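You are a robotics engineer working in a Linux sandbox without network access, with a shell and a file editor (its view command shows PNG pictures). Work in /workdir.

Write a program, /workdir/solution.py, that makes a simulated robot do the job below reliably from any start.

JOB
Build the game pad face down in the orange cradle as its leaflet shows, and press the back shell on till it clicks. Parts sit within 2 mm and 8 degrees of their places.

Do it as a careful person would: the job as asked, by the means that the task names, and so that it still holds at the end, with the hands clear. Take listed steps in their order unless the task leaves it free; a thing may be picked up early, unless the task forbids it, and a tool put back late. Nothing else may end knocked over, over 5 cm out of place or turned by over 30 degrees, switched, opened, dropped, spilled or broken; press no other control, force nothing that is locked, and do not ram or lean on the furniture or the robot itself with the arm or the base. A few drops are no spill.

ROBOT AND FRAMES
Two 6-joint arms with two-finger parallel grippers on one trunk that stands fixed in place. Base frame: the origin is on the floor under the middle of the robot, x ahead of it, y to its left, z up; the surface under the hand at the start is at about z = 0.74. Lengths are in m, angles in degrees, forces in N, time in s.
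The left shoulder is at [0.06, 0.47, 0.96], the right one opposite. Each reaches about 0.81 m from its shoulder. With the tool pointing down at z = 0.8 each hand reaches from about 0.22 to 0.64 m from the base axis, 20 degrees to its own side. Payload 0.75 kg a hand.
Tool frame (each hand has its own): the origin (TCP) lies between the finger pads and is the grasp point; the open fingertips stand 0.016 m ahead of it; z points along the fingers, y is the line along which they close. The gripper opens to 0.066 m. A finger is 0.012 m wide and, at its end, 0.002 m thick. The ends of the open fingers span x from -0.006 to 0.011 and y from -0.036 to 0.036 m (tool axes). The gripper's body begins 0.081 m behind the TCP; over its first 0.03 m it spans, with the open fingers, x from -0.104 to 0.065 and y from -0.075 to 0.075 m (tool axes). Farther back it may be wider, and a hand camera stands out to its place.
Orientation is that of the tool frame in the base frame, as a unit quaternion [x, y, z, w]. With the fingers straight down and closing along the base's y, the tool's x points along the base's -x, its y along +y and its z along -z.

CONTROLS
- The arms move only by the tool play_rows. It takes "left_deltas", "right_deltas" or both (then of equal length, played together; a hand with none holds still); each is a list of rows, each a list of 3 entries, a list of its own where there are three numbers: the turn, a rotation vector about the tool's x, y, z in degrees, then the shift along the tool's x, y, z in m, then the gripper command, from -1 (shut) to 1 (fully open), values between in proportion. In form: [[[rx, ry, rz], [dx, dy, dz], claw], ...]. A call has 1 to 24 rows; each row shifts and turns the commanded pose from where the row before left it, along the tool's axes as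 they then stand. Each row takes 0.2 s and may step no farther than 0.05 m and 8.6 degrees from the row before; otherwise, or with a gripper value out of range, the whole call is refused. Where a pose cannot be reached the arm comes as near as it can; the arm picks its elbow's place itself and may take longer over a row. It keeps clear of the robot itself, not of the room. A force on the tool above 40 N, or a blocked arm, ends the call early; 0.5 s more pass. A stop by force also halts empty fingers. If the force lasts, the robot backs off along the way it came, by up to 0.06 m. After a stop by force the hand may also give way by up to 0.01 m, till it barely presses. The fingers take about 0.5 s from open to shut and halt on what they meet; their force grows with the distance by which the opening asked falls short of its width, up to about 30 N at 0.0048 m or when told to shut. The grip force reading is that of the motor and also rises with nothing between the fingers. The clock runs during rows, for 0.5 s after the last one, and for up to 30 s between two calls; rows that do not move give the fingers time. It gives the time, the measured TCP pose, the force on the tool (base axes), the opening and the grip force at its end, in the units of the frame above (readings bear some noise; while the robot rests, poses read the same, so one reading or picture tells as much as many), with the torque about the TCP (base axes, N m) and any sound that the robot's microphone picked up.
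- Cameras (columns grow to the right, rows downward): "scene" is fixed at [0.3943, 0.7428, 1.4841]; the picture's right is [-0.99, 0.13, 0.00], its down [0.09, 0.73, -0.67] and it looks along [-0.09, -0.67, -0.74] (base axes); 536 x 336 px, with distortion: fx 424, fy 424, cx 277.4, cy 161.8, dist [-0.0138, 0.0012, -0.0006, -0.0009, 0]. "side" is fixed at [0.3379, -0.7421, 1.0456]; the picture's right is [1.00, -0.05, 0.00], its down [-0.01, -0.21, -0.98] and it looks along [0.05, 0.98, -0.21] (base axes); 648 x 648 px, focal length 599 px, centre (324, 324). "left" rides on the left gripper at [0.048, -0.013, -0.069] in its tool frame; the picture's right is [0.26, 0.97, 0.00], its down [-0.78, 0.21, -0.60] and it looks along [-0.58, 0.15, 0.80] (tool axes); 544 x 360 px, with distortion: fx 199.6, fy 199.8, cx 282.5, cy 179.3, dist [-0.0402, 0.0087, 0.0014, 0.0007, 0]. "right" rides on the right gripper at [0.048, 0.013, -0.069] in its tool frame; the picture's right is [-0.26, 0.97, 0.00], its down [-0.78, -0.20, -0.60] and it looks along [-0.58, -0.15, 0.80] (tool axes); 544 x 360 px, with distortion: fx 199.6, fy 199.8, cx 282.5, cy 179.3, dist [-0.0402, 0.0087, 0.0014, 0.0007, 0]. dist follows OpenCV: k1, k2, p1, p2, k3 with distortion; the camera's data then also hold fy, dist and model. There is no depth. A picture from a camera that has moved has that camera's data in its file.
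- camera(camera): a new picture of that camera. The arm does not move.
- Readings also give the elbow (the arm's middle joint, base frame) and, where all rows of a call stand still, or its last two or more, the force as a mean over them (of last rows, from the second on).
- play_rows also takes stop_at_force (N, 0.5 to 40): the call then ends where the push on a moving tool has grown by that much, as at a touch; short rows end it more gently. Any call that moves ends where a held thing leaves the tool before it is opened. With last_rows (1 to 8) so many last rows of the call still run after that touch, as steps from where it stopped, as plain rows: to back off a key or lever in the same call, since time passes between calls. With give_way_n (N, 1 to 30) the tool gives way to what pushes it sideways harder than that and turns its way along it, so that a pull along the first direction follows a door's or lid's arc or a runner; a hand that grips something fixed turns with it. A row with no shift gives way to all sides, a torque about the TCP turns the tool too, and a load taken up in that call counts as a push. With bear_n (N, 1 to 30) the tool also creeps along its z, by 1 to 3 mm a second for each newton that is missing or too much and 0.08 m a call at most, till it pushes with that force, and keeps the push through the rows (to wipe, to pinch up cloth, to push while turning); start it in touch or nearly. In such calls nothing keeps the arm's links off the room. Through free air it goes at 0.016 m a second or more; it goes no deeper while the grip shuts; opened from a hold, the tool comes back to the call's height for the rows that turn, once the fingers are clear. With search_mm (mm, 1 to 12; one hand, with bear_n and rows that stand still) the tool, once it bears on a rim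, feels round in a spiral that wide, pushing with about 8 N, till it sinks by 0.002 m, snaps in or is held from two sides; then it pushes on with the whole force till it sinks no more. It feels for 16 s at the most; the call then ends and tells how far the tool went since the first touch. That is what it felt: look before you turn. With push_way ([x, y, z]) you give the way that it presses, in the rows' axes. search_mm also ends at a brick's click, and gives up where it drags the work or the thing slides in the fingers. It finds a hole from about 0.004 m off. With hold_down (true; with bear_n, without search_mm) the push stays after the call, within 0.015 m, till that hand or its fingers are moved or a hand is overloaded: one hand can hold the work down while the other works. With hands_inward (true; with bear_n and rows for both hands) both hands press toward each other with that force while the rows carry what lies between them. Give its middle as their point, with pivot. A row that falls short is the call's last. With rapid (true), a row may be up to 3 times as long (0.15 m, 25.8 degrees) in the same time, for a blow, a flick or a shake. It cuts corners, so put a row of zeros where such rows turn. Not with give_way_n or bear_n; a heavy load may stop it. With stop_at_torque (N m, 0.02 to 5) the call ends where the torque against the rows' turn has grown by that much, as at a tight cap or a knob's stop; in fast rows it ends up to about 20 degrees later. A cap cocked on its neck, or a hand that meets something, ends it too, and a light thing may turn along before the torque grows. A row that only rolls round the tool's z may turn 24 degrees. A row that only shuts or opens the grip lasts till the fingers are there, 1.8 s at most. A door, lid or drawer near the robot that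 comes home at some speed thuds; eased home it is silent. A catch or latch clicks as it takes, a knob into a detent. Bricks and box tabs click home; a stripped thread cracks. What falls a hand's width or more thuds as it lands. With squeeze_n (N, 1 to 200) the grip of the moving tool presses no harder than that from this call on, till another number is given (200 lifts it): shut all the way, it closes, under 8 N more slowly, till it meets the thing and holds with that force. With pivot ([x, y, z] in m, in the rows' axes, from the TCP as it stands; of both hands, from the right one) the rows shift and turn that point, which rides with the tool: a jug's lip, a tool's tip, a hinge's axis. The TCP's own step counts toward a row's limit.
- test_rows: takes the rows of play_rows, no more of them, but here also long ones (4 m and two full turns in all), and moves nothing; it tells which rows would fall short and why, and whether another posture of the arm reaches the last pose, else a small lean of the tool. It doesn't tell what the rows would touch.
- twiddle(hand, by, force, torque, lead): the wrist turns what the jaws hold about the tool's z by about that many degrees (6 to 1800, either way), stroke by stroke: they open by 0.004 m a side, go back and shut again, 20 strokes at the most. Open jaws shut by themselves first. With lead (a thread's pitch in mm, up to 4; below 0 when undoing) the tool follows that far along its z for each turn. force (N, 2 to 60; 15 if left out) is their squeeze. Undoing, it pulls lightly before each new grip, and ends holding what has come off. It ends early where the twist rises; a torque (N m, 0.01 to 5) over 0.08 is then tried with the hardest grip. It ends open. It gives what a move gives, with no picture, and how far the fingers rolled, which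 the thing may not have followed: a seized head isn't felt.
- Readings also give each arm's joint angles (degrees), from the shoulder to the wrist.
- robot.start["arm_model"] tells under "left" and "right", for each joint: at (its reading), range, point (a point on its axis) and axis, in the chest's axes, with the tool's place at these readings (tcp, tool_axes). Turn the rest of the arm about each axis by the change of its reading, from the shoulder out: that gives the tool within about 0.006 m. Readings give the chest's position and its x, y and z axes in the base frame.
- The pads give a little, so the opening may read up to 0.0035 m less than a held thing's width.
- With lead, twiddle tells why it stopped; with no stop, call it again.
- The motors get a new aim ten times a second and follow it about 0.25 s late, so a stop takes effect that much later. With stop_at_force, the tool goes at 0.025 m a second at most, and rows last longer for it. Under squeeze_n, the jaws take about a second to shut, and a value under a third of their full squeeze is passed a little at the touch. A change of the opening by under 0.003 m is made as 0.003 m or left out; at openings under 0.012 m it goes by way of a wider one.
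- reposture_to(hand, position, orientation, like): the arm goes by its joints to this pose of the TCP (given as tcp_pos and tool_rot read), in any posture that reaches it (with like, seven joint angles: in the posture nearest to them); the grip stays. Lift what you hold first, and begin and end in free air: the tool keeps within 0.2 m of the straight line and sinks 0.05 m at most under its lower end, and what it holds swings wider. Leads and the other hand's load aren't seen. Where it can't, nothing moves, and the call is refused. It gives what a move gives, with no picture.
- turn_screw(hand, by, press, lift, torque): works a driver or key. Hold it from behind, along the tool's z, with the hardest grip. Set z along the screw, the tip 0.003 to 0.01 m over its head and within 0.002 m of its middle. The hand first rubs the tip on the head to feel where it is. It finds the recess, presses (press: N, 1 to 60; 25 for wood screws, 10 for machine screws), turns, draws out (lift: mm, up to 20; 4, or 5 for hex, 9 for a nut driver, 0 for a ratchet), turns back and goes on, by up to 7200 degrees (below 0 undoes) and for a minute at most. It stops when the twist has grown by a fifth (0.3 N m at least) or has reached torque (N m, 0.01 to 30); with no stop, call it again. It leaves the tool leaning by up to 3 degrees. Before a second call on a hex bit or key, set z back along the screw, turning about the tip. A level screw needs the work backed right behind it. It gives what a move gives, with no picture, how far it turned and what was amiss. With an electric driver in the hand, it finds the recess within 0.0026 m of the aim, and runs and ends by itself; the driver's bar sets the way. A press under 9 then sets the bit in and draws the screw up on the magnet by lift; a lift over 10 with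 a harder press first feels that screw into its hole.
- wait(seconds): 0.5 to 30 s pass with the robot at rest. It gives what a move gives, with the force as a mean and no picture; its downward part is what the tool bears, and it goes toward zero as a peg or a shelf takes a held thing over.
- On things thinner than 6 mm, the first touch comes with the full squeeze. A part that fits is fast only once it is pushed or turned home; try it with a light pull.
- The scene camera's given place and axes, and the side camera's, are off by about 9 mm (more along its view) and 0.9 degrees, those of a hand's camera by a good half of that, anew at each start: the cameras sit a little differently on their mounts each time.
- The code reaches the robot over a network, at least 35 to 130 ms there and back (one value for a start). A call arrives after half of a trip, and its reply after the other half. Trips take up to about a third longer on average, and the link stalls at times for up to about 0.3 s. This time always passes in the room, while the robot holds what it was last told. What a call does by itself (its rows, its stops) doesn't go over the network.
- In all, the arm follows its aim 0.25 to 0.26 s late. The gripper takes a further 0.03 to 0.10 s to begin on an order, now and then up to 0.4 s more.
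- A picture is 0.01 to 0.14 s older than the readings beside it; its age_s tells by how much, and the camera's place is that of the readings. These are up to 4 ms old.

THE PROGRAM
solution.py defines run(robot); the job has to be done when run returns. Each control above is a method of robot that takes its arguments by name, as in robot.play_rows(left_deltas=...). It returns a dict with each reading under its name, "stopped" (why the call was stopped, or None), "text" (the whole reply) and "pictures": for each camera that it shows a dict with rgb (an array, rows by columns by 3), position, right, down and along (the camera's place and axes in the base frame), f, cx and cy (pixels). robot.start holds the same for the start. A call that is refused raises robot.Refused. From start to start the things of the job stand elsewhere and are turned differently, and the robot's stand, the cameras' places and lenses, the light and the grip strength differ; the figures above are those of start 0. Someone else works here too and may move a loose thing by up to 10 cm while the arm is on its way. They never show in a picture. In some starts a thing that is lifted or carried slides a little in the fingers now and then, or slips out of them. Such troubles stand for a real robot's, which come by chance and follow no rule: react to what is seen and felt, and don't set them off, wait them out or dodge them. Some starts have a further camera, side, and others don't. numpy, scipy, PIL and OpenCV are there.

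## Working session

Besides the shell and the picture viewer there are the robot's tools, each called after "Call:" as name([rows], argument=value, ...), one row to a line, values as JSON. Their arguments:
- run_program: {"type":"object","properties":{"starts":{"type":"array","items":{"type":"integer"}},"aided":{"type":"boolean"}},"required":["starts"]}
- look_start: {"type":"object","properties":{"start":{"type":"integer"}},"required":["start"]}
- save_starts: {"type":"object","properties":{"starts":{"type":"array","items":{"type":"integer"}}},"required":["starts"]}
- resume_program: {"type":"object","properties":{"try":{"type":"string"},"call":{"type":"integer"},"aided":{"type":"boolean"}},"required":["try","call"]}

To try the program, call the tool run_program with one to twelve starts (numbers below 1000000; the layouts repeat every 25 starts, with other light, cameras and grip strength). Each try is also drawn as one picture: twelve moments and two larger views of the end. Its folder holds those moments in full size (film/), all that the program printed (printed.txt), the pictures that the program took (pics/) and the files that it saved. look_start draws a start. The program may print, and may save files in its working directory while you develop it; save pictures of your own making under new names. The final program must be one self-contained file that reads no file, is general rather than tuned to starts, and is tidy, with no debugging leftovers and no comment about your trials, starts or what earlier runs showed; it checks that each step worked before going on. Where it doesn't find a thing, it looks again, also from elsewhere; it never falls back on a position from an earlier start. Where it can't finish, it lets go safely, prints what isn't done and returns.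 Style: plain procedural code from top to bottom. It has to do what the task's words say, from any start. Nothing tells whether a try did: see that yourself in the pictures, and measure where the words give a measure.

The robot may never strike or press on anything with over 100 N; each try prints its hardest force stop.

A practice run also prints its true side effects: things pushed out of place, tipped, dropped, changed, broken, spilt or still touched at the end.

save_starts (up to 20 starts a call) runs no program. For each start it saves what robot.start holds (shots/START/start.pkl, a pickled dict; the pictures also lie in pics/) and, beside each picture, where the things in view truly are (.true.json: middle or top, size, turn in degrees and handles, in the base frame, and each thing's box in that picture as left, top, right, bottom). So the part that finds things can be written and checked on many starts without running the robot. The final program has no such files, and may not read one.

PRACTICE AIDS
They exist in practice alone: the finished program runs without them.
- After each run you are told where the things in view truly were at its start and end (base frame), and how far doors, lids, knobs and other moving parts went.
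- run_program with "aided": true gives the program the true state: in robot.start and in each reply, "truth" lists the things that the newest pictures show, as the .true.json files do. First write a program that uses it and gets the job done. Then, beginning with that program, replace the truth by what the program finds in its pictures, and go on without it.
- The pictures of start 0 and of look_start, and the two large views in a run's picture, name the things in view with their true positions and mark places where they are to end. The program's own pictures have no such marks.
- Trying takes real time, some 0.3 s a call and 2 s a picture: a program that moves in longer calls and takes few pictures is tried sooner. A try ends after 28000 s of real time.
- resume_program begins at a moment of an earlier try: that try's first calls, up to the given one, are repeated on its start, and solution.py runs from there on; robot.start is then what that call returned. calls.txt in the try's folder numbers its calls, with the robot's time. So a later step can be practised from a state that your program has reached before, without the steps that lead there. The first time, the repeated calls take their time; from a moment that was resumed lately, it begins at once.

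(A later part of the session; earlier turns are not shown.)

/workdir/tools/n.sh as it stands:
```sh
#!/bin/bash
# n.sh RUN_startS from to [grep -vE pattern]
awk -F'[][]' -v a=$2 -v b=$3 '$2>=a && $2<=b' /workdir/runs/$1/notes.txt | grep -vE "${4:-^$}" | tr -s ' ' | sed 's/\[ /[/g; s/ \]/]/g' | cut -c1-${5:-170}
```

```bash
cd /workdir && tools/n.sh 023_start103 26 50 "nudge|cradle" 130 | head -48; echo; tools/n.sh 023_start104 334 346 "nudge|cradle" 130 | head -44
```

```text
[26] FORCED DROP front shell [462.75 33.77 786.96]
[27] LOST front shell TRUE [450, 86, 767] y-97 t14
[33] recognise front shell s0.24 q0.11 n281 t0.02 d0.20 [0.01 0.16 0.96 -0.63 0.2 0.73]
[33] recognise front shell s0.20 q0.08 n225 t0.02 d0.20 [-0.05 -0.08 -1.41 -1.71 2.11 0.34]
[33] recognise front shell s0.38 q0.24 n438 t0.02 d0.19 [0.01 0.03 3.73 -1.15 -5.58 -0.12]
[33] recognise front shell s0.19 q0.06 n214 t0.02 d0.20 [-0. 0.02 3.03 2.71 0.09 0.2]
[33] recognise front shell s0.17 q0.05 n194 t0.02 d0.19 [-0.01 -0.01 -0.33 0.26 -0.3 -0.12]
[33] recognise front shell s0.23 q0.09 n264 t0.02 d0.20 [0.02 -0.04 -1.07 -0.76 -2.21 -0.11]
[33] recognise front shell s0.37 q0.24 n427 t0.02 d0.19 [0.01 0. -0.03 0.5 -0.03 0.07]
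[33] recognise front shell s0.22 q0.11 n262 t0.02 d0.19 [-3.11 3.19 -3.43 0.34 -0.56 0.16]
[33] recognise front shell s0.24 q0.08 n280 t0.02 d0.18 [6.67 -1.61 0.8 0.89 -1.36 -3.96]
[33] recognise front shell s0.25 q0.08 n301 t0.02 d0.18 [-2.33 0.01 -0.67 -0.34 5.41 -4.95]
[33] recognise front shell s0.24 q0.12 n288 t0.03 d0.19 [1.49 -2.59 -2.92 1.03 -3.02 3.6]
[33] recognise front shell s0.27 q0.10 n303 t0.01 d0.20 [0.34 -0.87 2.97 -1.67 3.41 -10.66]
[33] recognise front shell s0.21 q0.06 n246 t0.02 d0.18 [10.68 -0.13 1.2 3.43 -1.95 -5.51]
[33] recognise front shell s0.25 q0.12 n293 t0.00 d0.18 [1.55 -11.01 1.05 -0.43 -0.33 2.15]
[33] recognise front shell s0.27 q0.13 n314 t0.01 d0.19 [-3.98 0.66 0.35 -0.18 -1.11 -4.19]
[33] recognise front shell s0.26 q0.12 n299 t0.00 d0.20 [-1.09 -1.31 0.92 -0.81 -1.93 -3.09]
[35] recognise front shell s0.34 q0.15 n400 t0.02 d0.16 [-9.19 -2.26 -3.3 0.7 -1.94 8.03]
[35] recognise front shell s0.31 q0.16 n358 t0.02 d0.16 [4.51 -7.71 -2.83 1.94 -2.37 2.67]
[35] recognise front shell s0.21 q0.09 n251 t0.02 d0.16 [6.73 -2.58 -2.54 -0.95 1.52 -1.42]
[35] recognise front shell s0.28 q0.09 n335 t0.02 d0.16 [8.34 5.67 -5.91 -0.2 0.14 3.51]
[35] recognise front shell s0.50 q0.28 n594 t0.02 d0.15 [-5. -6.45 -0.39 5.19 -6.22 11.5]
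[35] recognise front shell s0.27 q0.11 n325 t0.02 d0.16 [-2.96 5.45 -7.2 -1.29 0.16 2.15]
[35] recognise front shell s0.33 q0.16 n393 t0.02 d0.15 [2.84 5.92 -2.55 -3.5 7.14 9.3]
[35] recognise front shell s0.22 q0.08 n244 t0.03 d0.17 [4.22 1.12 3.07 0.63 2.1 0.52]
[35] recognise front shell s0.36 q0.19 n431 t0.02 d0.15 [-0.11 0.54 -0.42 -0.31 -0.46 -0.63]
[35] recognise front shell s0.82 q0.58 n981 t0.02 d0.15 [-2.69 -7.67 -1.07 6. -7.12 12.33]
[35] plan front shell left (-20, 0, 9, 180, 58) lean 19 tilt 15 cost 2.63 spot None q [-38. 38. 98. -39. 23. -87.]
[37] recognise front shell s0.33 q0.15 n376 t0.02 d0.17 [1.46 -0.06 1.34 0.45 -5.08 6.03]
[37] recognise front shell s0.16 q0.05 n174 t0.02 d0.18 [-0.09 0.02 -2.06 1.23 1.96 -0.4]
[37] recognise front shell s0.27 q0.10 n314 t0.02 d0.17 [-1.35 0.18 0.26 -1.53 4.73 5.05]
[37] recognise front shell s0.16 q0.05 n180 t0.03 d0.18 [-0.03 0.07 -1.52 -0.58 -0.48 0.03]
[37] recognise front shell s0.18 q0.05 n204 t0.02 d0.18 [0.07 0.01 2.21 0.73 -1.41 0.38]
[37] recognise front shell s0.17 q0.04 n187 t0.03 d0.18 [0.07 0.03 2.1 -1.52 -0.23 -0.29]
[37] recognise front shell s0.27 q0.11 n313 t0.02 d0.16 [-0.81 0.25 0.77 -1.73 2.65 3.36]
[37] MOVED front shell TRUE [450, 82, 767] y-95 t15
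[39] recognise front shell s0.22 q0.07 n243 t0.01 d0.21 [-0.02 -0. 1.61 -0.03 -0.96 0.1]
[39] recognise front shell s0.24 q0.07 n265 t0.02 d0.22 [0.01 0.01 1.79 -0.67 1.59 0.08]
[39] recognise front shell s0.27 q0.11 n297 t0.02 d0.21 [0.01 0.05 -2.34 -0.06 2.89 0.06]
[39] recognise front shell s0.27 q0.12 n298 t0.02 d0.21 [-0.02 -0.01 -2.01 3.3 -1.66 -0.02]
[39] recognise front shell s0.19 q0.05 n211 t0.02 d0.22 [-0. 0.01 0.35 -0.46 -0.94 -0.02]
[39] recognise front shell s0.17 q0.05 n182 t0.01 d0.23 [0. -0.02 5. 1.58 0.43 0.1]
[39] recognise front shell s0.25 q0.11 n276 t0.02 d0.21 [0.01 0.04 -0.26 0.69 0.08 -0.06]
[39] recognise front shell s0.20 q0.07 n220 t0.02 d0.24 [0. 0.01 -0.06 3. 3.6 -0.02]
[39] recognise front shell s0.19 q0.06 n219 t0.02 d0.21 [-0.01 0.03 2.83 -3.24 2.37 0.3]
[39] recognise front shell s0.22 q0.08 n249 t0.02 d0.21 [-0.01 0.02 0.45 -1.33 0.2 0.16]
[39] recognise front shell s0.18 q0.06 n201 t0.02 d0.25 [-0.01 -0.01 6.57 0.26 -3.85 -0.01]

[334] FORCED DROP teal button [532.69 -23.43 790.63]
[335] LOST teal button TRUE [523, -10, 755] y28 t0
[341] recognise teal button s0.88 q0.60 n72 t0.04 d0.23 [-0.01 -6.17 -1.08 0.91 -0.01 -0.16]
[341] recognise teal button s0.85 q0.60 n70 t0.02 d0.23 [-0.02 13.96 2.46 -1.66 -0. -0.05]
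[341] recognise teal button s0.58 q0.25 n37 t0.03 d0.24 [-0.02 -9.75 -1.72 1.37 0. -0.22]
[341] recognise teal button s0.87 q0.56 n74 t0.04 d0.23 [-0.03 -23. -4.04 3.01 -0. 0.24]
[341] recognise teal button s0.58 q0.27 n38 t0.02 d0.24 [-0.02 -14.23 -2.51 0.42 0.83 -5.37]
[341] recognise teal button s0.54 q0.31 n42 t0.03 d0.24 [-0. 6.09 1.06 -2.13 -0.22 0.91]
[341] recognise teal button s0.41 q0.19 n28 t0.04 d0.24 [0. -26.67 -4.7 4.82 -0.58 3.28]
[341] recognise teal button s0.71 q0.23 n34 t0.01 d0.24 [0. -0. -25.27 0.11 1.05 0.03]
[341] recognise teal button s0.85 q0.60 n70 t0.02 d0.23 [-0.02 13.96 2.46 -1.66 -0. -0.05]
[341] plan teal button right (0, 0, 13.4, 0, 15) lean 96 tilt 80 cost 19.73 spot (array([0.5 , -0.22]), 100) q [36. 65. 46. 6. 35.
[343] recognise teal button s0.55 q0.18 n48 t0.01 d0.16 [0.05 -0. -10.26 -1.29 -0.7 -0.06]
[343] recognise teal button s0.52 q0.16 n61 t0.03 d0.16 [-0.07 -4.95 -0.86 0.01 -0.01 0.45]
[343] recognise teal button s0.43 q0.19 n51 t0.03 d0.16 [-0.04 8.72 1.52 0.07 -0.16 0.62]
[343] recognise teal button s0.48 q0.19 n62 t0.03 d0.16 [0.04 -9.4 -1.7 0.33 -0.2 -0.49]
[343] recognise teal button s0.51 q0.18 n59 t0.03 d0.16 [-0.01 0.86 0.14 -0.36 -0.16 0.18]
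[343] recognise teal button s0.60 q0.29 n113 t0.01 d0.16 [0. 6.28 1.14 -0.49 0.31 -0.09]
[343] recognise teal button s0.38 q0.15 n64 t0.03 d0.16 [0.02 7.62 1.3 0.07 -0.28 -0.62]
[343] recognise teal button s0.44 q0.15 n71 t0.01 d0.16 [-0.03 4.84 0.89 -2.03 -0.46 0.71]
[343] recognise teal button s0.60 q0.29 n113 t0.01 d0.16 [0. 6.28 1.14 -0.49 0.31 -0.09]
[343] MOVED teal button TRUE [610, -53, 747] y93 t81
[343] recognise teal button s0.60 q0.20 n55 t0.01 d0.16 [-0.03 -0.03 -16.06 -0.62 1.37 0.06]
[343] recognise teal button s0.47 q0.19 n60 t0.03 d0.16 [0.02 -3.89 -0.72 -0.1 -0.17 0.01]
[343] recognise teal button s0.45 q0.18 n51 t0.03 d0.16 [-0.05 -2.27 -0.42 1.04 -0.28 1.33]
[343] recognise teal button s0.53 q0.16 n62 t0.03 d0.16 [-0.07 1.63 0.31 -0.75 0.02 0.39]
[343] recognise teal button s0.59 q0.28 n108 t0.01 d0.16 [0.04 -5.72 -0.99 2.09 0.22 0.13]
[343] recognise teal button s0.61 q0.29 n113 t0.01 d0.16 [0.02 13.27 2.34 -0.27 0.18 -0.17]
[343] recognise teal button s0.43 q0.15 n59 t0.03 d0.16 [-0.01 -2.88 -0.52 -0.23 0.06 -0.39]
[343] recognise teal button s0.45 q0.18 n55 t0.03 d0.16 [-0.09 15.93 2.77 -0.57 -0.23 -0.23]
[343] recognise teal button s0.61 q0.29 n113 t0.01 d0.16 [0.02 13.27 2.34 -0.27 0.18 -0.17]
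[343] recognise teal button s0.28 q0.10 n33 t0.11 d0.28 [7.59 -1.96 6.57 -0.25 -0.24 5.18]
[343] recognise teal button s0.14 q0.08 n21 t0.00 d0.28 [-1.33 -12.58 -3.08 1.35 -1.27 -0.82]
[343] recognise teal button s0.19 q0.06 n25 t0.12 d0.27 [7.2 33.38 9.24 -3.95 3.81 1.38]
[343] recognise teal button s0.25 q0.11 n42 t0.05 d0.27 [-4.7 18.41 14.49 -7.19 2.89 5.33]
[343] recognise teal button none
[343] recognise teal button s0.21 q0.09 n30 t0.00 d0.28 [7.69 0.43 2.83 3.09 -0.42 0.94]
[343] recognise teal button s0.29 q0.12 n30 t0.13 d0.28 [-0.12 -8.2 -0.8 3.95 -1.77 -2.52]
[343] recognise teal button s0.23 q0.12 n29 t0.12 d0.27 [0.48 -11.13 1.3 7.71 2.32 12.44]
[345] recognise teal button s0.84 q0.60 n102 t0.01 d0.19 [-0.02 -5.02 -0.87 0.84 0.03 -0.23]
[345] recognise teal button s0.83 q0.60 n101 t0.01 d0.19 [-0.01 14.53 2.58 -1.65 -0.06 -0.06]
[345] recognise teal button s0.83 q0.59 n101 t0.01 d0.19 [-0.03 -24.28 -4.27 3.3 -0.29 1.5]
[345] recognise teal button s0.35 q0.16 n37 t0.03 d0.20 [0. -0.54 -0.09 0.18 0.12 -0.72]
[345] recognise teal button s0.45 q0.11 n27 t0.01 d0.20 [0. -0.02 -36.29 0.25 2.1 -0.08]
```

```bash
cd /workdir && ls && wc -l src/*.py
```

```text
exp
pics
runs
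shots
solution.py
src
start0
tools
v
  134 src/a_kin.py
   60 src/b_mesh.py
  140 src/c_models.py
  268 src/d_vision.py
   93 src/e_belief.py
  308 src/f_seeing.py
  237 src/g_moving.py
  139 src/h_plan.py
  486 src/i_job.py
 1865 total
```

```bash
cd /workdir && sed -n 1,420p src/i_job.py
```

```text
# ---------------------------------------------------------------- looking round

# Where a hand looks from: x, y toward its own side, z, and how far the tool leans back.
FIRST_ROUND = ((0.33, 0.15, 1.0, 15), (0.40, 0.2, 1.0, 12), (0.46, 0.15, 1.0, 2))
CLOSER_ROUND = ((0.52, 0.3, 0.94, -8), (0.40, 0.32, 0.93, 8), (0.28, 0.3, 0.93, 12), (0.27, 0.08, 0.92, 8),
                (0.35, 0.08, 0.92, 5), (0.42, 0.1, 0.92, 0), (0.5, 0.12, 0.92, -12))


def survey_from(job, arm, x, y, z, lean):
    side = np.sign(SHOULDER[arm.hand][1])
    arm.claw = 1.0
    travel(job, arm, shift(x, y * side, z) @ rot("y", lean) @ rot("z", -15 * side) @ DOWN)
    view = look(job, arm)
    for part in sorted(job.parts, key=lambda part: (part.pose is None, -part.size.prod())):
        if part.pose is None:
            discover(job, view, part)
        elif not part.done:
            track(job, view, part)
    note_mat(job, view)


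def search(job, part):
    """Look for a part round where it was last seen, then over the table from more and more places."""
    arms = sorted(job.arms, key=lambda arm: arm.parked)
    for turn, distance in ((0, 0.19), (70, 0.14), (-70, 0.14)):
        if part.pose is None and part.missed:
            arm, spot = arms[0], part.missed[-1]
            arm.claw = 1.0
            like = shift(*spot[:2, 3], 0.88) @ rot("z", arm.q[0]) @ rot("y", -12) @ rot("z", turn) @ DOWN
            travel(job, arm, side_view(job, arm, spot[:3, 3] + 0.015 * UP, like, distance))
            view = look(job, arm)
            track(job, view, job.cradle)
            if not discover(job, view, part):
                recognise(job, view, part, spot, 0.025)
                part.sure = False
    for spots, arm in product((FIRST_ROUND, CLOSER_ROUND), arms):
        for spot in spots:
            if part.pose is None:
                survey_from(job, arm, *spot)
    return part.pose is not None


def side_view(job, arm, middle, like, nearest=0.14):
    """A tool pose, turned about like this one, from which the camera sees a point closely and aslant."""
    maps, points = obstacles(job, None), hand_points(WIDEST)
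    fingers = apply(arm.eye, points)
    fingers /= np.linalg.norm(fingers, axis=1, keepdims=True)
    choices = []
    for bearing, distance, tip in product(range(0, 360, 20), nearest + np.array([0, 0.02, 0.04]), (0, -15, 15, -30, 30)):
        axes, way = like @ rot("y", tip), (rot("z", bearing) @ rot("y", 42))[:3, 2]
        pose = make_pose((axes @ inverse(arm.eye))[:3, :3], middle + distance * way) @ arm.eye
        ray = apply(arm.eye @ inverse(pose), middle) / distance
        if abs(ray[0]) < ray[2] and -0.6 < ray[1] / ray[2] < 0.35 and np.max(fingers @ ray) < np.cos(np.radians(14)):
            behind = job.bare[cells(middle - np.outer(np.arange(5, 45) * MM, way))]
            choices.append((strain(arm, shift(0, 0, -0.022) @ pose, points, maps) + 25 * distance + abs(tip) / 50
                            + norm(ray[:2]) - 2 * behind.mean() + bad_luck(job, pose), pose))
    cost, pose = min(choices, key=lambda choice: choice[0], default=(np.inf, None))
    return pose if cost < np.inf else like


def inspect(job, arm, part):
    """Look closely at a loose part. If it isn't where it was, seek it in the rest of the picture."""
    view, spot = look(job, arm), spot_under(part)
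    if not (part.sure and track(job, view, part) or recognise(job, view, part, spot)):
        note("MOVED", part.name, truth_of(part))  #dev
        job.failed.append(where(arm))
        lose(job, part)
        discover(job, view, part)
    note_stumps(job, view)
    return part.pose is not None


# ---------------------------------------------------------------- picking up

def hover_over(job, part):
    """Bring a hand over a part, with the part in plain view there. Gives the plan for taking it, or None."""
    arm, job.stumps[:] = None, False
    for _ in range(6):
        plan = make_plan(job, part)
        if plan is None:
            return None
        hover = where(part) @ plan.grasp @ shift(0, 0, -0.04)
        if (plan.arm is arm and part.sure and angle_between(hover, where(arm)) < 12
                and norm(hover[:3, 3] - where(arm)[:3, 3]) < 0.02 and arm.claw == claw_for(plan.width + TAKING_GAPE)):
            return plan
        arm = plan.arm
        if not part.sure and (part.size[0] < 0.1 or part.missed):
            arm.claw = 1.0
            travel(job, arm, side_view(job, arm, middle_of(part), hover))
        else:
            if arm.claw != claw_for(plan.width + TAKING_GAPE):
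                set_jaws(job, arm, plan.width + TAKING_GAPE)
            if not travel(job, arm, hover):
                job.failed.append(where(part) @ plan.grasp)
        if not inspect(job, arm, part):
            return None
    return None


def close_on(job, plan, part):
    """Shut the fingers on a part. False, with the fingers open again, if they don't hold it."""
    arm = plan.arm
    set_jaws(job, arm, 0, part.squeeze)
    note("closed", arm.opening * 1e3, "of", plan.width * 1e3, "force", job.reply[arm.hand + "_gripper_force"], job.reply[arm.hand + "_contact_force"])  #dev
    if not -0.0045 < arm.opening - plan.width < 0.002:
        set_jaws(job, arm, plan.width + TAKING_GAPE)
        return False
    planned = inverse(plan.grasp)
    slip = to_twist(shift(*-FINGERTIP) @ relative(job, arm, part)[0] @ plan.grasp @ shift(*FINGERTIP))
    held = shift(*FINGERTIP) @ from_twist(slip * (1, 1, 0, 1, 0, 1)) @ shift(*-FINGERTIP) @ planned
    suppose(job, part, held, grip_doubt(held, (2, 2, 1.5), (0.7, 0.2, 0.6)), arm)
    return True


def grip_doubt(held, degrees, millimetres):
    """Covariance of a held part's pose, from how it may turn and slide between the fingertips."""
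    change = adjoint(inverse(held) @ shift(*FINGERTIP - (0, 0, 0.002)))
    return change @ variance(degrees, millimetres) @ change.T


def pick_up(job, plan, part):
    """Take hold of a part and lift it a little. False, with the hand drawn back, if that fails."""
    arm, goal = plan.arm, where(part) @ plan.grasp
    top = max(apply(where(part), part.mesh.start)[:, 2].max(), TABLE_Z + STUMP_HEIGHT)
    nudge(job, arm, goal @ shift(0, 0, (top + 0.005 - tip_height(goal)) / goal[2, 2]))
    if track(job, look(job, arm), part):
        goal, place = where(part) @ plan.grasp, footprint(job, part)
        sunk = TABLE_Z + 0.003 - tip_height(goal, arm.opening)
        gauge = make_gauge(shift(*FINGERTIP), (0.8, 1.5, 1.5), (1.0, 0.8, 1.0) if part.kind == "key" else 1.3)
        if settle(job, arm, shift(0, 0, max(sunk, 0)) @ goal, gauge, 5):
            if sunk > 0:
                nudge(job, arm, goal, touching=True)
                note("tips over table", (tip_height(where(arm)) - TABLE_Z) * 1e3, "part", height_over(part, shift(0, 0, TABLE_Z)), tilt_of(where(part)))  #dev
            if close_on(job, plan, part):
                job.free |= place
                part.missed.clear()
                nudge(job, arm, shift(0, 0, 0.012) @ where(arm))
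                watch_load(job, arm, part)
                return True
    note("FAILED PICK")  #dev
    job.failed += [goal, goal @ shift(*2 * FINGERTIP[:2], 0) @ rot("z", 180)]
    nudge(job, arm, goal @ shift(0, 0, -0.03))
    part.sure = False
    return False


# ---------------------------------------------------------------- putting down

def watch_load(job, arm, part):
    """Look at the assembly and at how the held part sits in the fingers."""
    view, base = look(job, arm), base_of(job, part)
    base.sure = track_loosely(job, view, base, arm.slot[-6:], variance(0.7, 2.5))
    loosen(job, part, grip_doubt(part.pose, (0.5, 1, 0.5), (0.15, 0.05, 0.15)))
    track_loosely(job, view, part, part.slot, grip_doubt(part.pose, (2, 6, 2), (2, 0.2, 2)))


def tool_for(part, pose, height=0.0):
    """The tool pose that holds a part so many millimetres over a pose."""
    return shift(0, 0, height * MM) @ pose @ inverse(part.pose)


def easiest_turn(job, arm, part, pose, limit):
    """Of the turns of a held part that look alike at this pose, the one of least strain; None if over the limit."""
    maps, points = obstacles(job, part), hand_points(min(arm.opening + LEAVING_GAPE, WIDEST))
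    costs = []
    for turn in alike_turns(part):
        tool = tool_for(part, pose @ turn)
        cost = strain(arm, tool, points, maps)
        if cost < limit:
            costs.append((cost + bad_luck(job, tool) + 0.002 * norm(joints_for(arm.hand, tool) - arm.q), turn))
    return min(costs, key=lambda entry: entry[0], default=(0, None))[1]


def load_gauge(part, play, height):
    """Gauge for a held part: within play (mm) sideways at its ends, within height (mm), and about level."""
    half = part.size / 2 / MM
    tilts = np.minimum(np.degrees(1.2 / half[1::-1]), 2.5)
    return make_gauge(part.pose, np.r_[tilts, min(np.degrees(1.4 * play / half[0]), 4)], (play, play, height))


def lower(job, arm, part, aim):
    """Lower a held part step by step. True if it has gone into its guides, False if something holds it up."""
    height = min(height_over(part, aim), part.gate + 0.5)
    while True:
        nudge(job, arm, tool_for(part, aim, max(height - 3, part.lowest)), touching=True)
        before, height = height, height_over(part, aim)
        note("   lower", to_twist(inverse(aim) @ where(part)) * _U, job.reply[arm.hand + "_contact_force"])  #dev
        if height < part.let_go + 0.5 or height > before - 1:
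            return height < part.inside


def feel_gate(job, part, seat):
    """The held part has come to rest on its guides: that tells its height better than the pictures do."""
    pose, matrix = relative(job, base_of(job, part), part)
    matrix, miss = pose[2:3, :3] @ matrix[3:], seat[2, 3] + (part.gate - 0.2) * MM - pose[2, 3]
    if miss ** 2 < 9 * (matrix @ job.doubt @ matrix.T).item() + MM ** 2:
        information = np.eye(1) / (0.5 * MM) ** 2
        correct(job, matrix, information, information[0] * miss, 0)


def feed_in(job, arm, part, seat):
    """Line a held part up, lower it, and feel for its guides where it rests on them. True once it is in them."""
    base = base_of(job, part)
    settle(job, arm, tool_for(part, where(base) @ seat, part.gate + 3), load_gauge(part, 1.5 * part.play, 2), 3)
    note("at gate", to_twist(inverse(where(base) @ seat) @ where(part)) * _U, truth_of(part))  #dev
    if lower(job, arm, part, where(base) @ seat):
        return True
    if part.kind == "key":
        feel_gate(job, part, seat)
    aim, outward = where(base) @ seat, rot("z", arm.q[0])[:3, 0] * MM
    level = height_over(part, aim)
    for offset in (-0.7, -1.8, -0.5, 0.7, 1.9):
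        rub(job, arm, tool_for(part, shift(*offset * outward) @ aim, level))
        note("   rub", to_twist(inverse(aim) @ where(part)) * _U, job.reply[arm.hand + "_contact_force"])  #dev
        if height_over(part, aim) < level - 0.8:
            if lower(job, arm, part, aim):
                return True
            level = height_over(part, aim)
    return False


def height_over(part, pose):
    return float(where(part)[2, 3] - pose[2, 3]) / MM


def let_go(job, arm, part, parent):
    """Open the fingers a little and draw the hand back. What stays caught on them is set back and freed."""
    attach(job, part, parent)
    low, opening = where(arm), arm.opening + LEAVING_GAPE + 0.5 * MM
    for _ in range(3):
        set_jaws(job, arm, opening)
        if job.reply[arm.hand + "_gripper_force"] > 3.5:
            note("STILL SQUEEZING")  #dev
            set_jaws(job, arm, opening + 0.003)
        nudge(job, arm, shift(0, 0, 0.015) @ where(arm) @ shift(0, 0, -0.015))
        set_jaws(job, arm, WIDEST)
        if arm.opening > 0.05:
            return
        note("WEDGED", arm.opening)  #dev
        opening = arm.opening - 0.004
        nudge(job, arm, shift(0, 0, 0.003) @ low, touching=True)


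def put_down(job, plan, part):
    """Set a held part down: at the planned spot, or at a free one near by, or else where it came from."""
    arm, spot = plan.arm, plan.start
    spots = sorted(free_spots(job, part, [yaw_of(where(part))]), key=lambda free: norm((free - where(part))[:2, 3]))
    for choice in ([] if plan.spot is None else [plan.spot]) + spots[:200:10]:
        turn = easiest_turn(job, arm, part, choice, 25 if choice is plan.spot else 8)
        if turn is not None:
            spot = choice @ turn
            break
    travel(job, arm, tool_for(part, spot, 12))
    watch_load(job, arm, part)
    nudge(job, arm, tool_for(part, spot, -1), touching=True)
    note("put down at", height_over(part, spot), truth_of(part))  #dev
    let_go(job, arm, part, None)
    part.sure = False


def put_in(job, plan, part):
    """Bring a held part into its seat and let go of it there. False, still holding it, if it won't go in."""
    arm, base = plan.arm, base_of(job, part)

    def seating_turn():
        return easiest_turn(job, arm, part, shift(0, 0, part.let_go * MM) @ where(base) @ part.seat, plan.strain + 8)

    turn = seating_turn()
    if turn is None:
        return False
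    seat = part.seat @ turn
    if part.size[0] > 0.1:
        aside = where(base)[:3, 1] * -0.045 * np.sign(where(base)[0, 1])
        travel(job, arm, shift(*aside) @ tool_for(part, where(base) @ seat, part.gate + 30))
        watch_load(job, arm, part)
        nudge(job, arm, tool_for(part, where(base) @ seat, part.gate + 20))
    else:
        travel(job, arm, tool_for(part, where(base) @ seat, part.gate + 22))
        watch_load(job, arm, part)
    for twist in (0, 1, -1, 0):
        twisted = seat @ rot("z", twist * np.degrees(2.4 * part.play * MM / max(part.size[0], 0.03)))
        nudge(job, arm, tool_for(part, where(base) @ twisted, part.gate + 7))
        watch_load(job, arm, part)
        if angle_between(part.pose, inverse(plan.grasp)) > 6 and seating_turn() is None:
            break
        entered = feed_in(job, arm, part, twisted)
        if base is job.shell:
            loosen(job, base, variance((0, 0, 0.3), (0.5, 0.5, 0)))
        if entered:
            let_go(job, arm, part, base)
            return True
        nudge(job, arm, shift(0, 0, 0.005) @ where(arm), touching=True)
        loosen(job, part, grip_doubt(part.pose, (0.5, 3, 0.5), (0.3, 0.05, 0.3)))
    job.failed.append(where(base) @ seat @ plan.grasp)
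    return False


def check_seat(job, arm, part):
    """Look from the side at a part that was let go at its seat. It is done if it is seen lying in it."""
    base, seat, hand, part.done = base_of(job, part), part.seat, where(arm), False
    for turn in (0, -60 * np.sign(arm.q[5])):
        top = apply(where(base) @ seat, part.size * UP)
        travel(job, arm, side_view(job, arm, top, hand @ rot("z", turn), 0.2 if part.kind == "lid" else 0.14))
        view = look(job, arm)
        for height in (0, part.gate / 2, part.gate):
            suppose(job, part, shift(0, 0, height * MM) @ seat, variance((2, 2, 2), (0.5, 0.5, 1.5)), base)
            if height == 0:
                base.sure = track(job, view, job.cradle if part.kind == "lid" else base)
            part.sure = track(job, view, part)
            if part.sure:
                miss = to_twist(inverse(seat) @ part.pose)
                part.done = norm(miss[3:]) < 0.0016 and norm(miss[:2] * part.size[1::-1]) < 0.003
                note("RESULT", part.name, part.done, miss * _U, truth_of(part))  #dev
                break
        if part.done:
            return True
    if not part.sure:
        note("RESULT", part.name, "unseen", truth_of(part))  #dev
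        lose(job, part)
    return False


def touch_top(job, arm, part, x=0.0):
    """Set the shut fingers down on a part that lies in the assembly."""
    maps, points, top = obstacles(job, part), hand_points(0), apply(where(part), (x, 0, part.size[2]))
    poses = [make_pose((rot("z", arm.q[0]) @ rot("y", -lean) @ rot("z", turn) @ DOWN)[:3, :3], top) @ shift(*-FINGERTIP)
             for lean in range(0, 40, 5) for turn in (0, 90, -90)]
    pose = min(poses, key=lambda pose: strain(arm, pose, points, maps) + (tilt_of(DOWN @ pose) / 25) ** 2)
    arm.claw = -1.0
    travel(job, arm, shift(0, 0, 0.025) @ pose)
    track(job, look(job, arm), part if part.kind == "lid" else job.shell)
    pose = shift(*apply(where(part), (x, 0, part.size[2])) - top) @ pose
    nudge(job, arm, shift(0, 0, pose[2, 3] + FINGERTIP @ pose[2, :3] - tip_height(pose)) @ pose, touching=True)


def press_home(job, arm, lid):
    """Press on the back shell, harder and harder, until it clicks."""
    for x in (0, -0.04, 0.04):
        touch_top(job, arm, lid, x)
        for force in (12, 18, 24, 30, 30):
            play(job, arm, [arm.command] * 8, bear_n=force, push_way=(-where(arm)[2, :3]).tolist())
            arm.in_step = False
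            note("PRESS", x, force, job.reply[arm.hand + "_contact_force"], apply(inverse(where(lid)) @ where(arm), FINGERTIP) * 1e3)  #dev
            if "snap" in job.reply["text"] or "click" in job.reply["text"]:
                return True
    return False


def read_rings(job, arm):
    """Give each button the hole whose ring has its colour."""
    travel(job, arm, side_view(job, arm, apply(where(job.shell), (-0.045, 0, 0.009)), where(arm)))
    view = look(job, arm)
    track(job, view, job.shell)
    misfit = []
    for hole in BUTTON_HOLES:
        pixels = project(view, apply(world_in(view) @ where(job.shell), at_height(circle(14.8, *hole), 9.1) * MM))
        colour = np.median(cv2.remap(view.image, np.float32([pixels]), None, cv2.INTER_LINEAR)[0], axis=0)
        misfit.append({paint: norm(tone(colour) - tone(PAINT[paint])) ** 2 for paint in BUTTON_COLOURS})
    order = min(permutations(BUTTON_COLOURS), key=lambda order: sum(ring[paint] for ring, paint in zip(misfit, order)))
    note("RINGS", order, np.array([list(ring.values()) for ring in misfit]).round(2).tolist())  #dev
    job.shell.mesh = make_mesh(front_shell_faces(order))
    for part in job.parts:
        if part.name.endswith("button"):
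            part.seat[:2, 3] = np.array(BUTTON_HOLES[order.index(part.paint)]) * MM


# ---------------------------------------------------------------- the job

MOST_TRIES = 14


def begin(robot):
    """Set up the two arms, the parts and the filter."""
    arms, parts = [], make_parts()
    for index, hand in enumerate(HANDS):
        reading = read_pose(robot.start, hand)
        arms.append(SimpleNamespace(
            kind="arm", hand=hand, slot=len(ARM_DOUBT) * index + np.arange(len(ARM_DOUBT)),
            errors=np.zeros(len(ARM_DOUBT)), q=joints_for(hand, reading), command=reading, in_step=False,
            parked=False, opening=robot.start[hand + "_gripper_width"], claw=1.0, eye_quality=-1.0,
            lead=LEAD.copy(), lead_doubt=np.diag(LEAD_DOUBT.ravel() ** 2), learnt_at=np.zeros(6)))
        calibrate_camera(arms[-1], robot.start["pictures"][hand])
    for index, part in enumerate(parts):
        part.slot = 2 * len(ARM_DOUBT) + 6 * index + np.arange(6)
    return SimpleNamespace(robot=robot, reply=robot.start, arms=arms, parts=parts, cradle=parts[0],
                           shell=parts[1], bare=np.zeros(MAP_SIZE, bool), free=np.zeros(MAP_SIZE, bool),
                           stumps=np.zeros(MAP_SIZE, bool), failed=[], riders=[],
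                           doubt=np.diag(np.r_[ARM_DOUBT, ARM_DOUBT, np.zeros(6 * len(parts))] ** 2))


def move_part(job, plan, part):
    """Carry out one plan. True if the part was let go at its seat."""
    try:
        if not pick_up(job, plan, part):
            return False
        if plan.spot is None and put_in(job, plan, part):
            return True
        put_down(job, plan, part)
    except Dropped:
        note("LOST", part.name, truth_of(part))  #dev
        let_go(job, plan.arm, part, None)
        if norm((where(part) - where(base_of(job, part)) @ part.seat)[:2, 3]) < 0.004:
            return True
        lose(job, part)
    return False


def check_shell(job, arm, latest):
    """Look whether the front shell still lies in the cradle. If not, what was put in it is no longer certain."""
    riders = [part for part in job.parts if part.parent is job.shell or part is latest and part.pose is None]
    if not check_seat(job, arm, job.shell):
        job.riders = riders
        for part in riders:
            part.done = False
            suppose(job, part, None, 0)


def check_riders(job, arm):
    """The front shell is back in the cradle: look at the uppermost of the parts that were in it."""
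```

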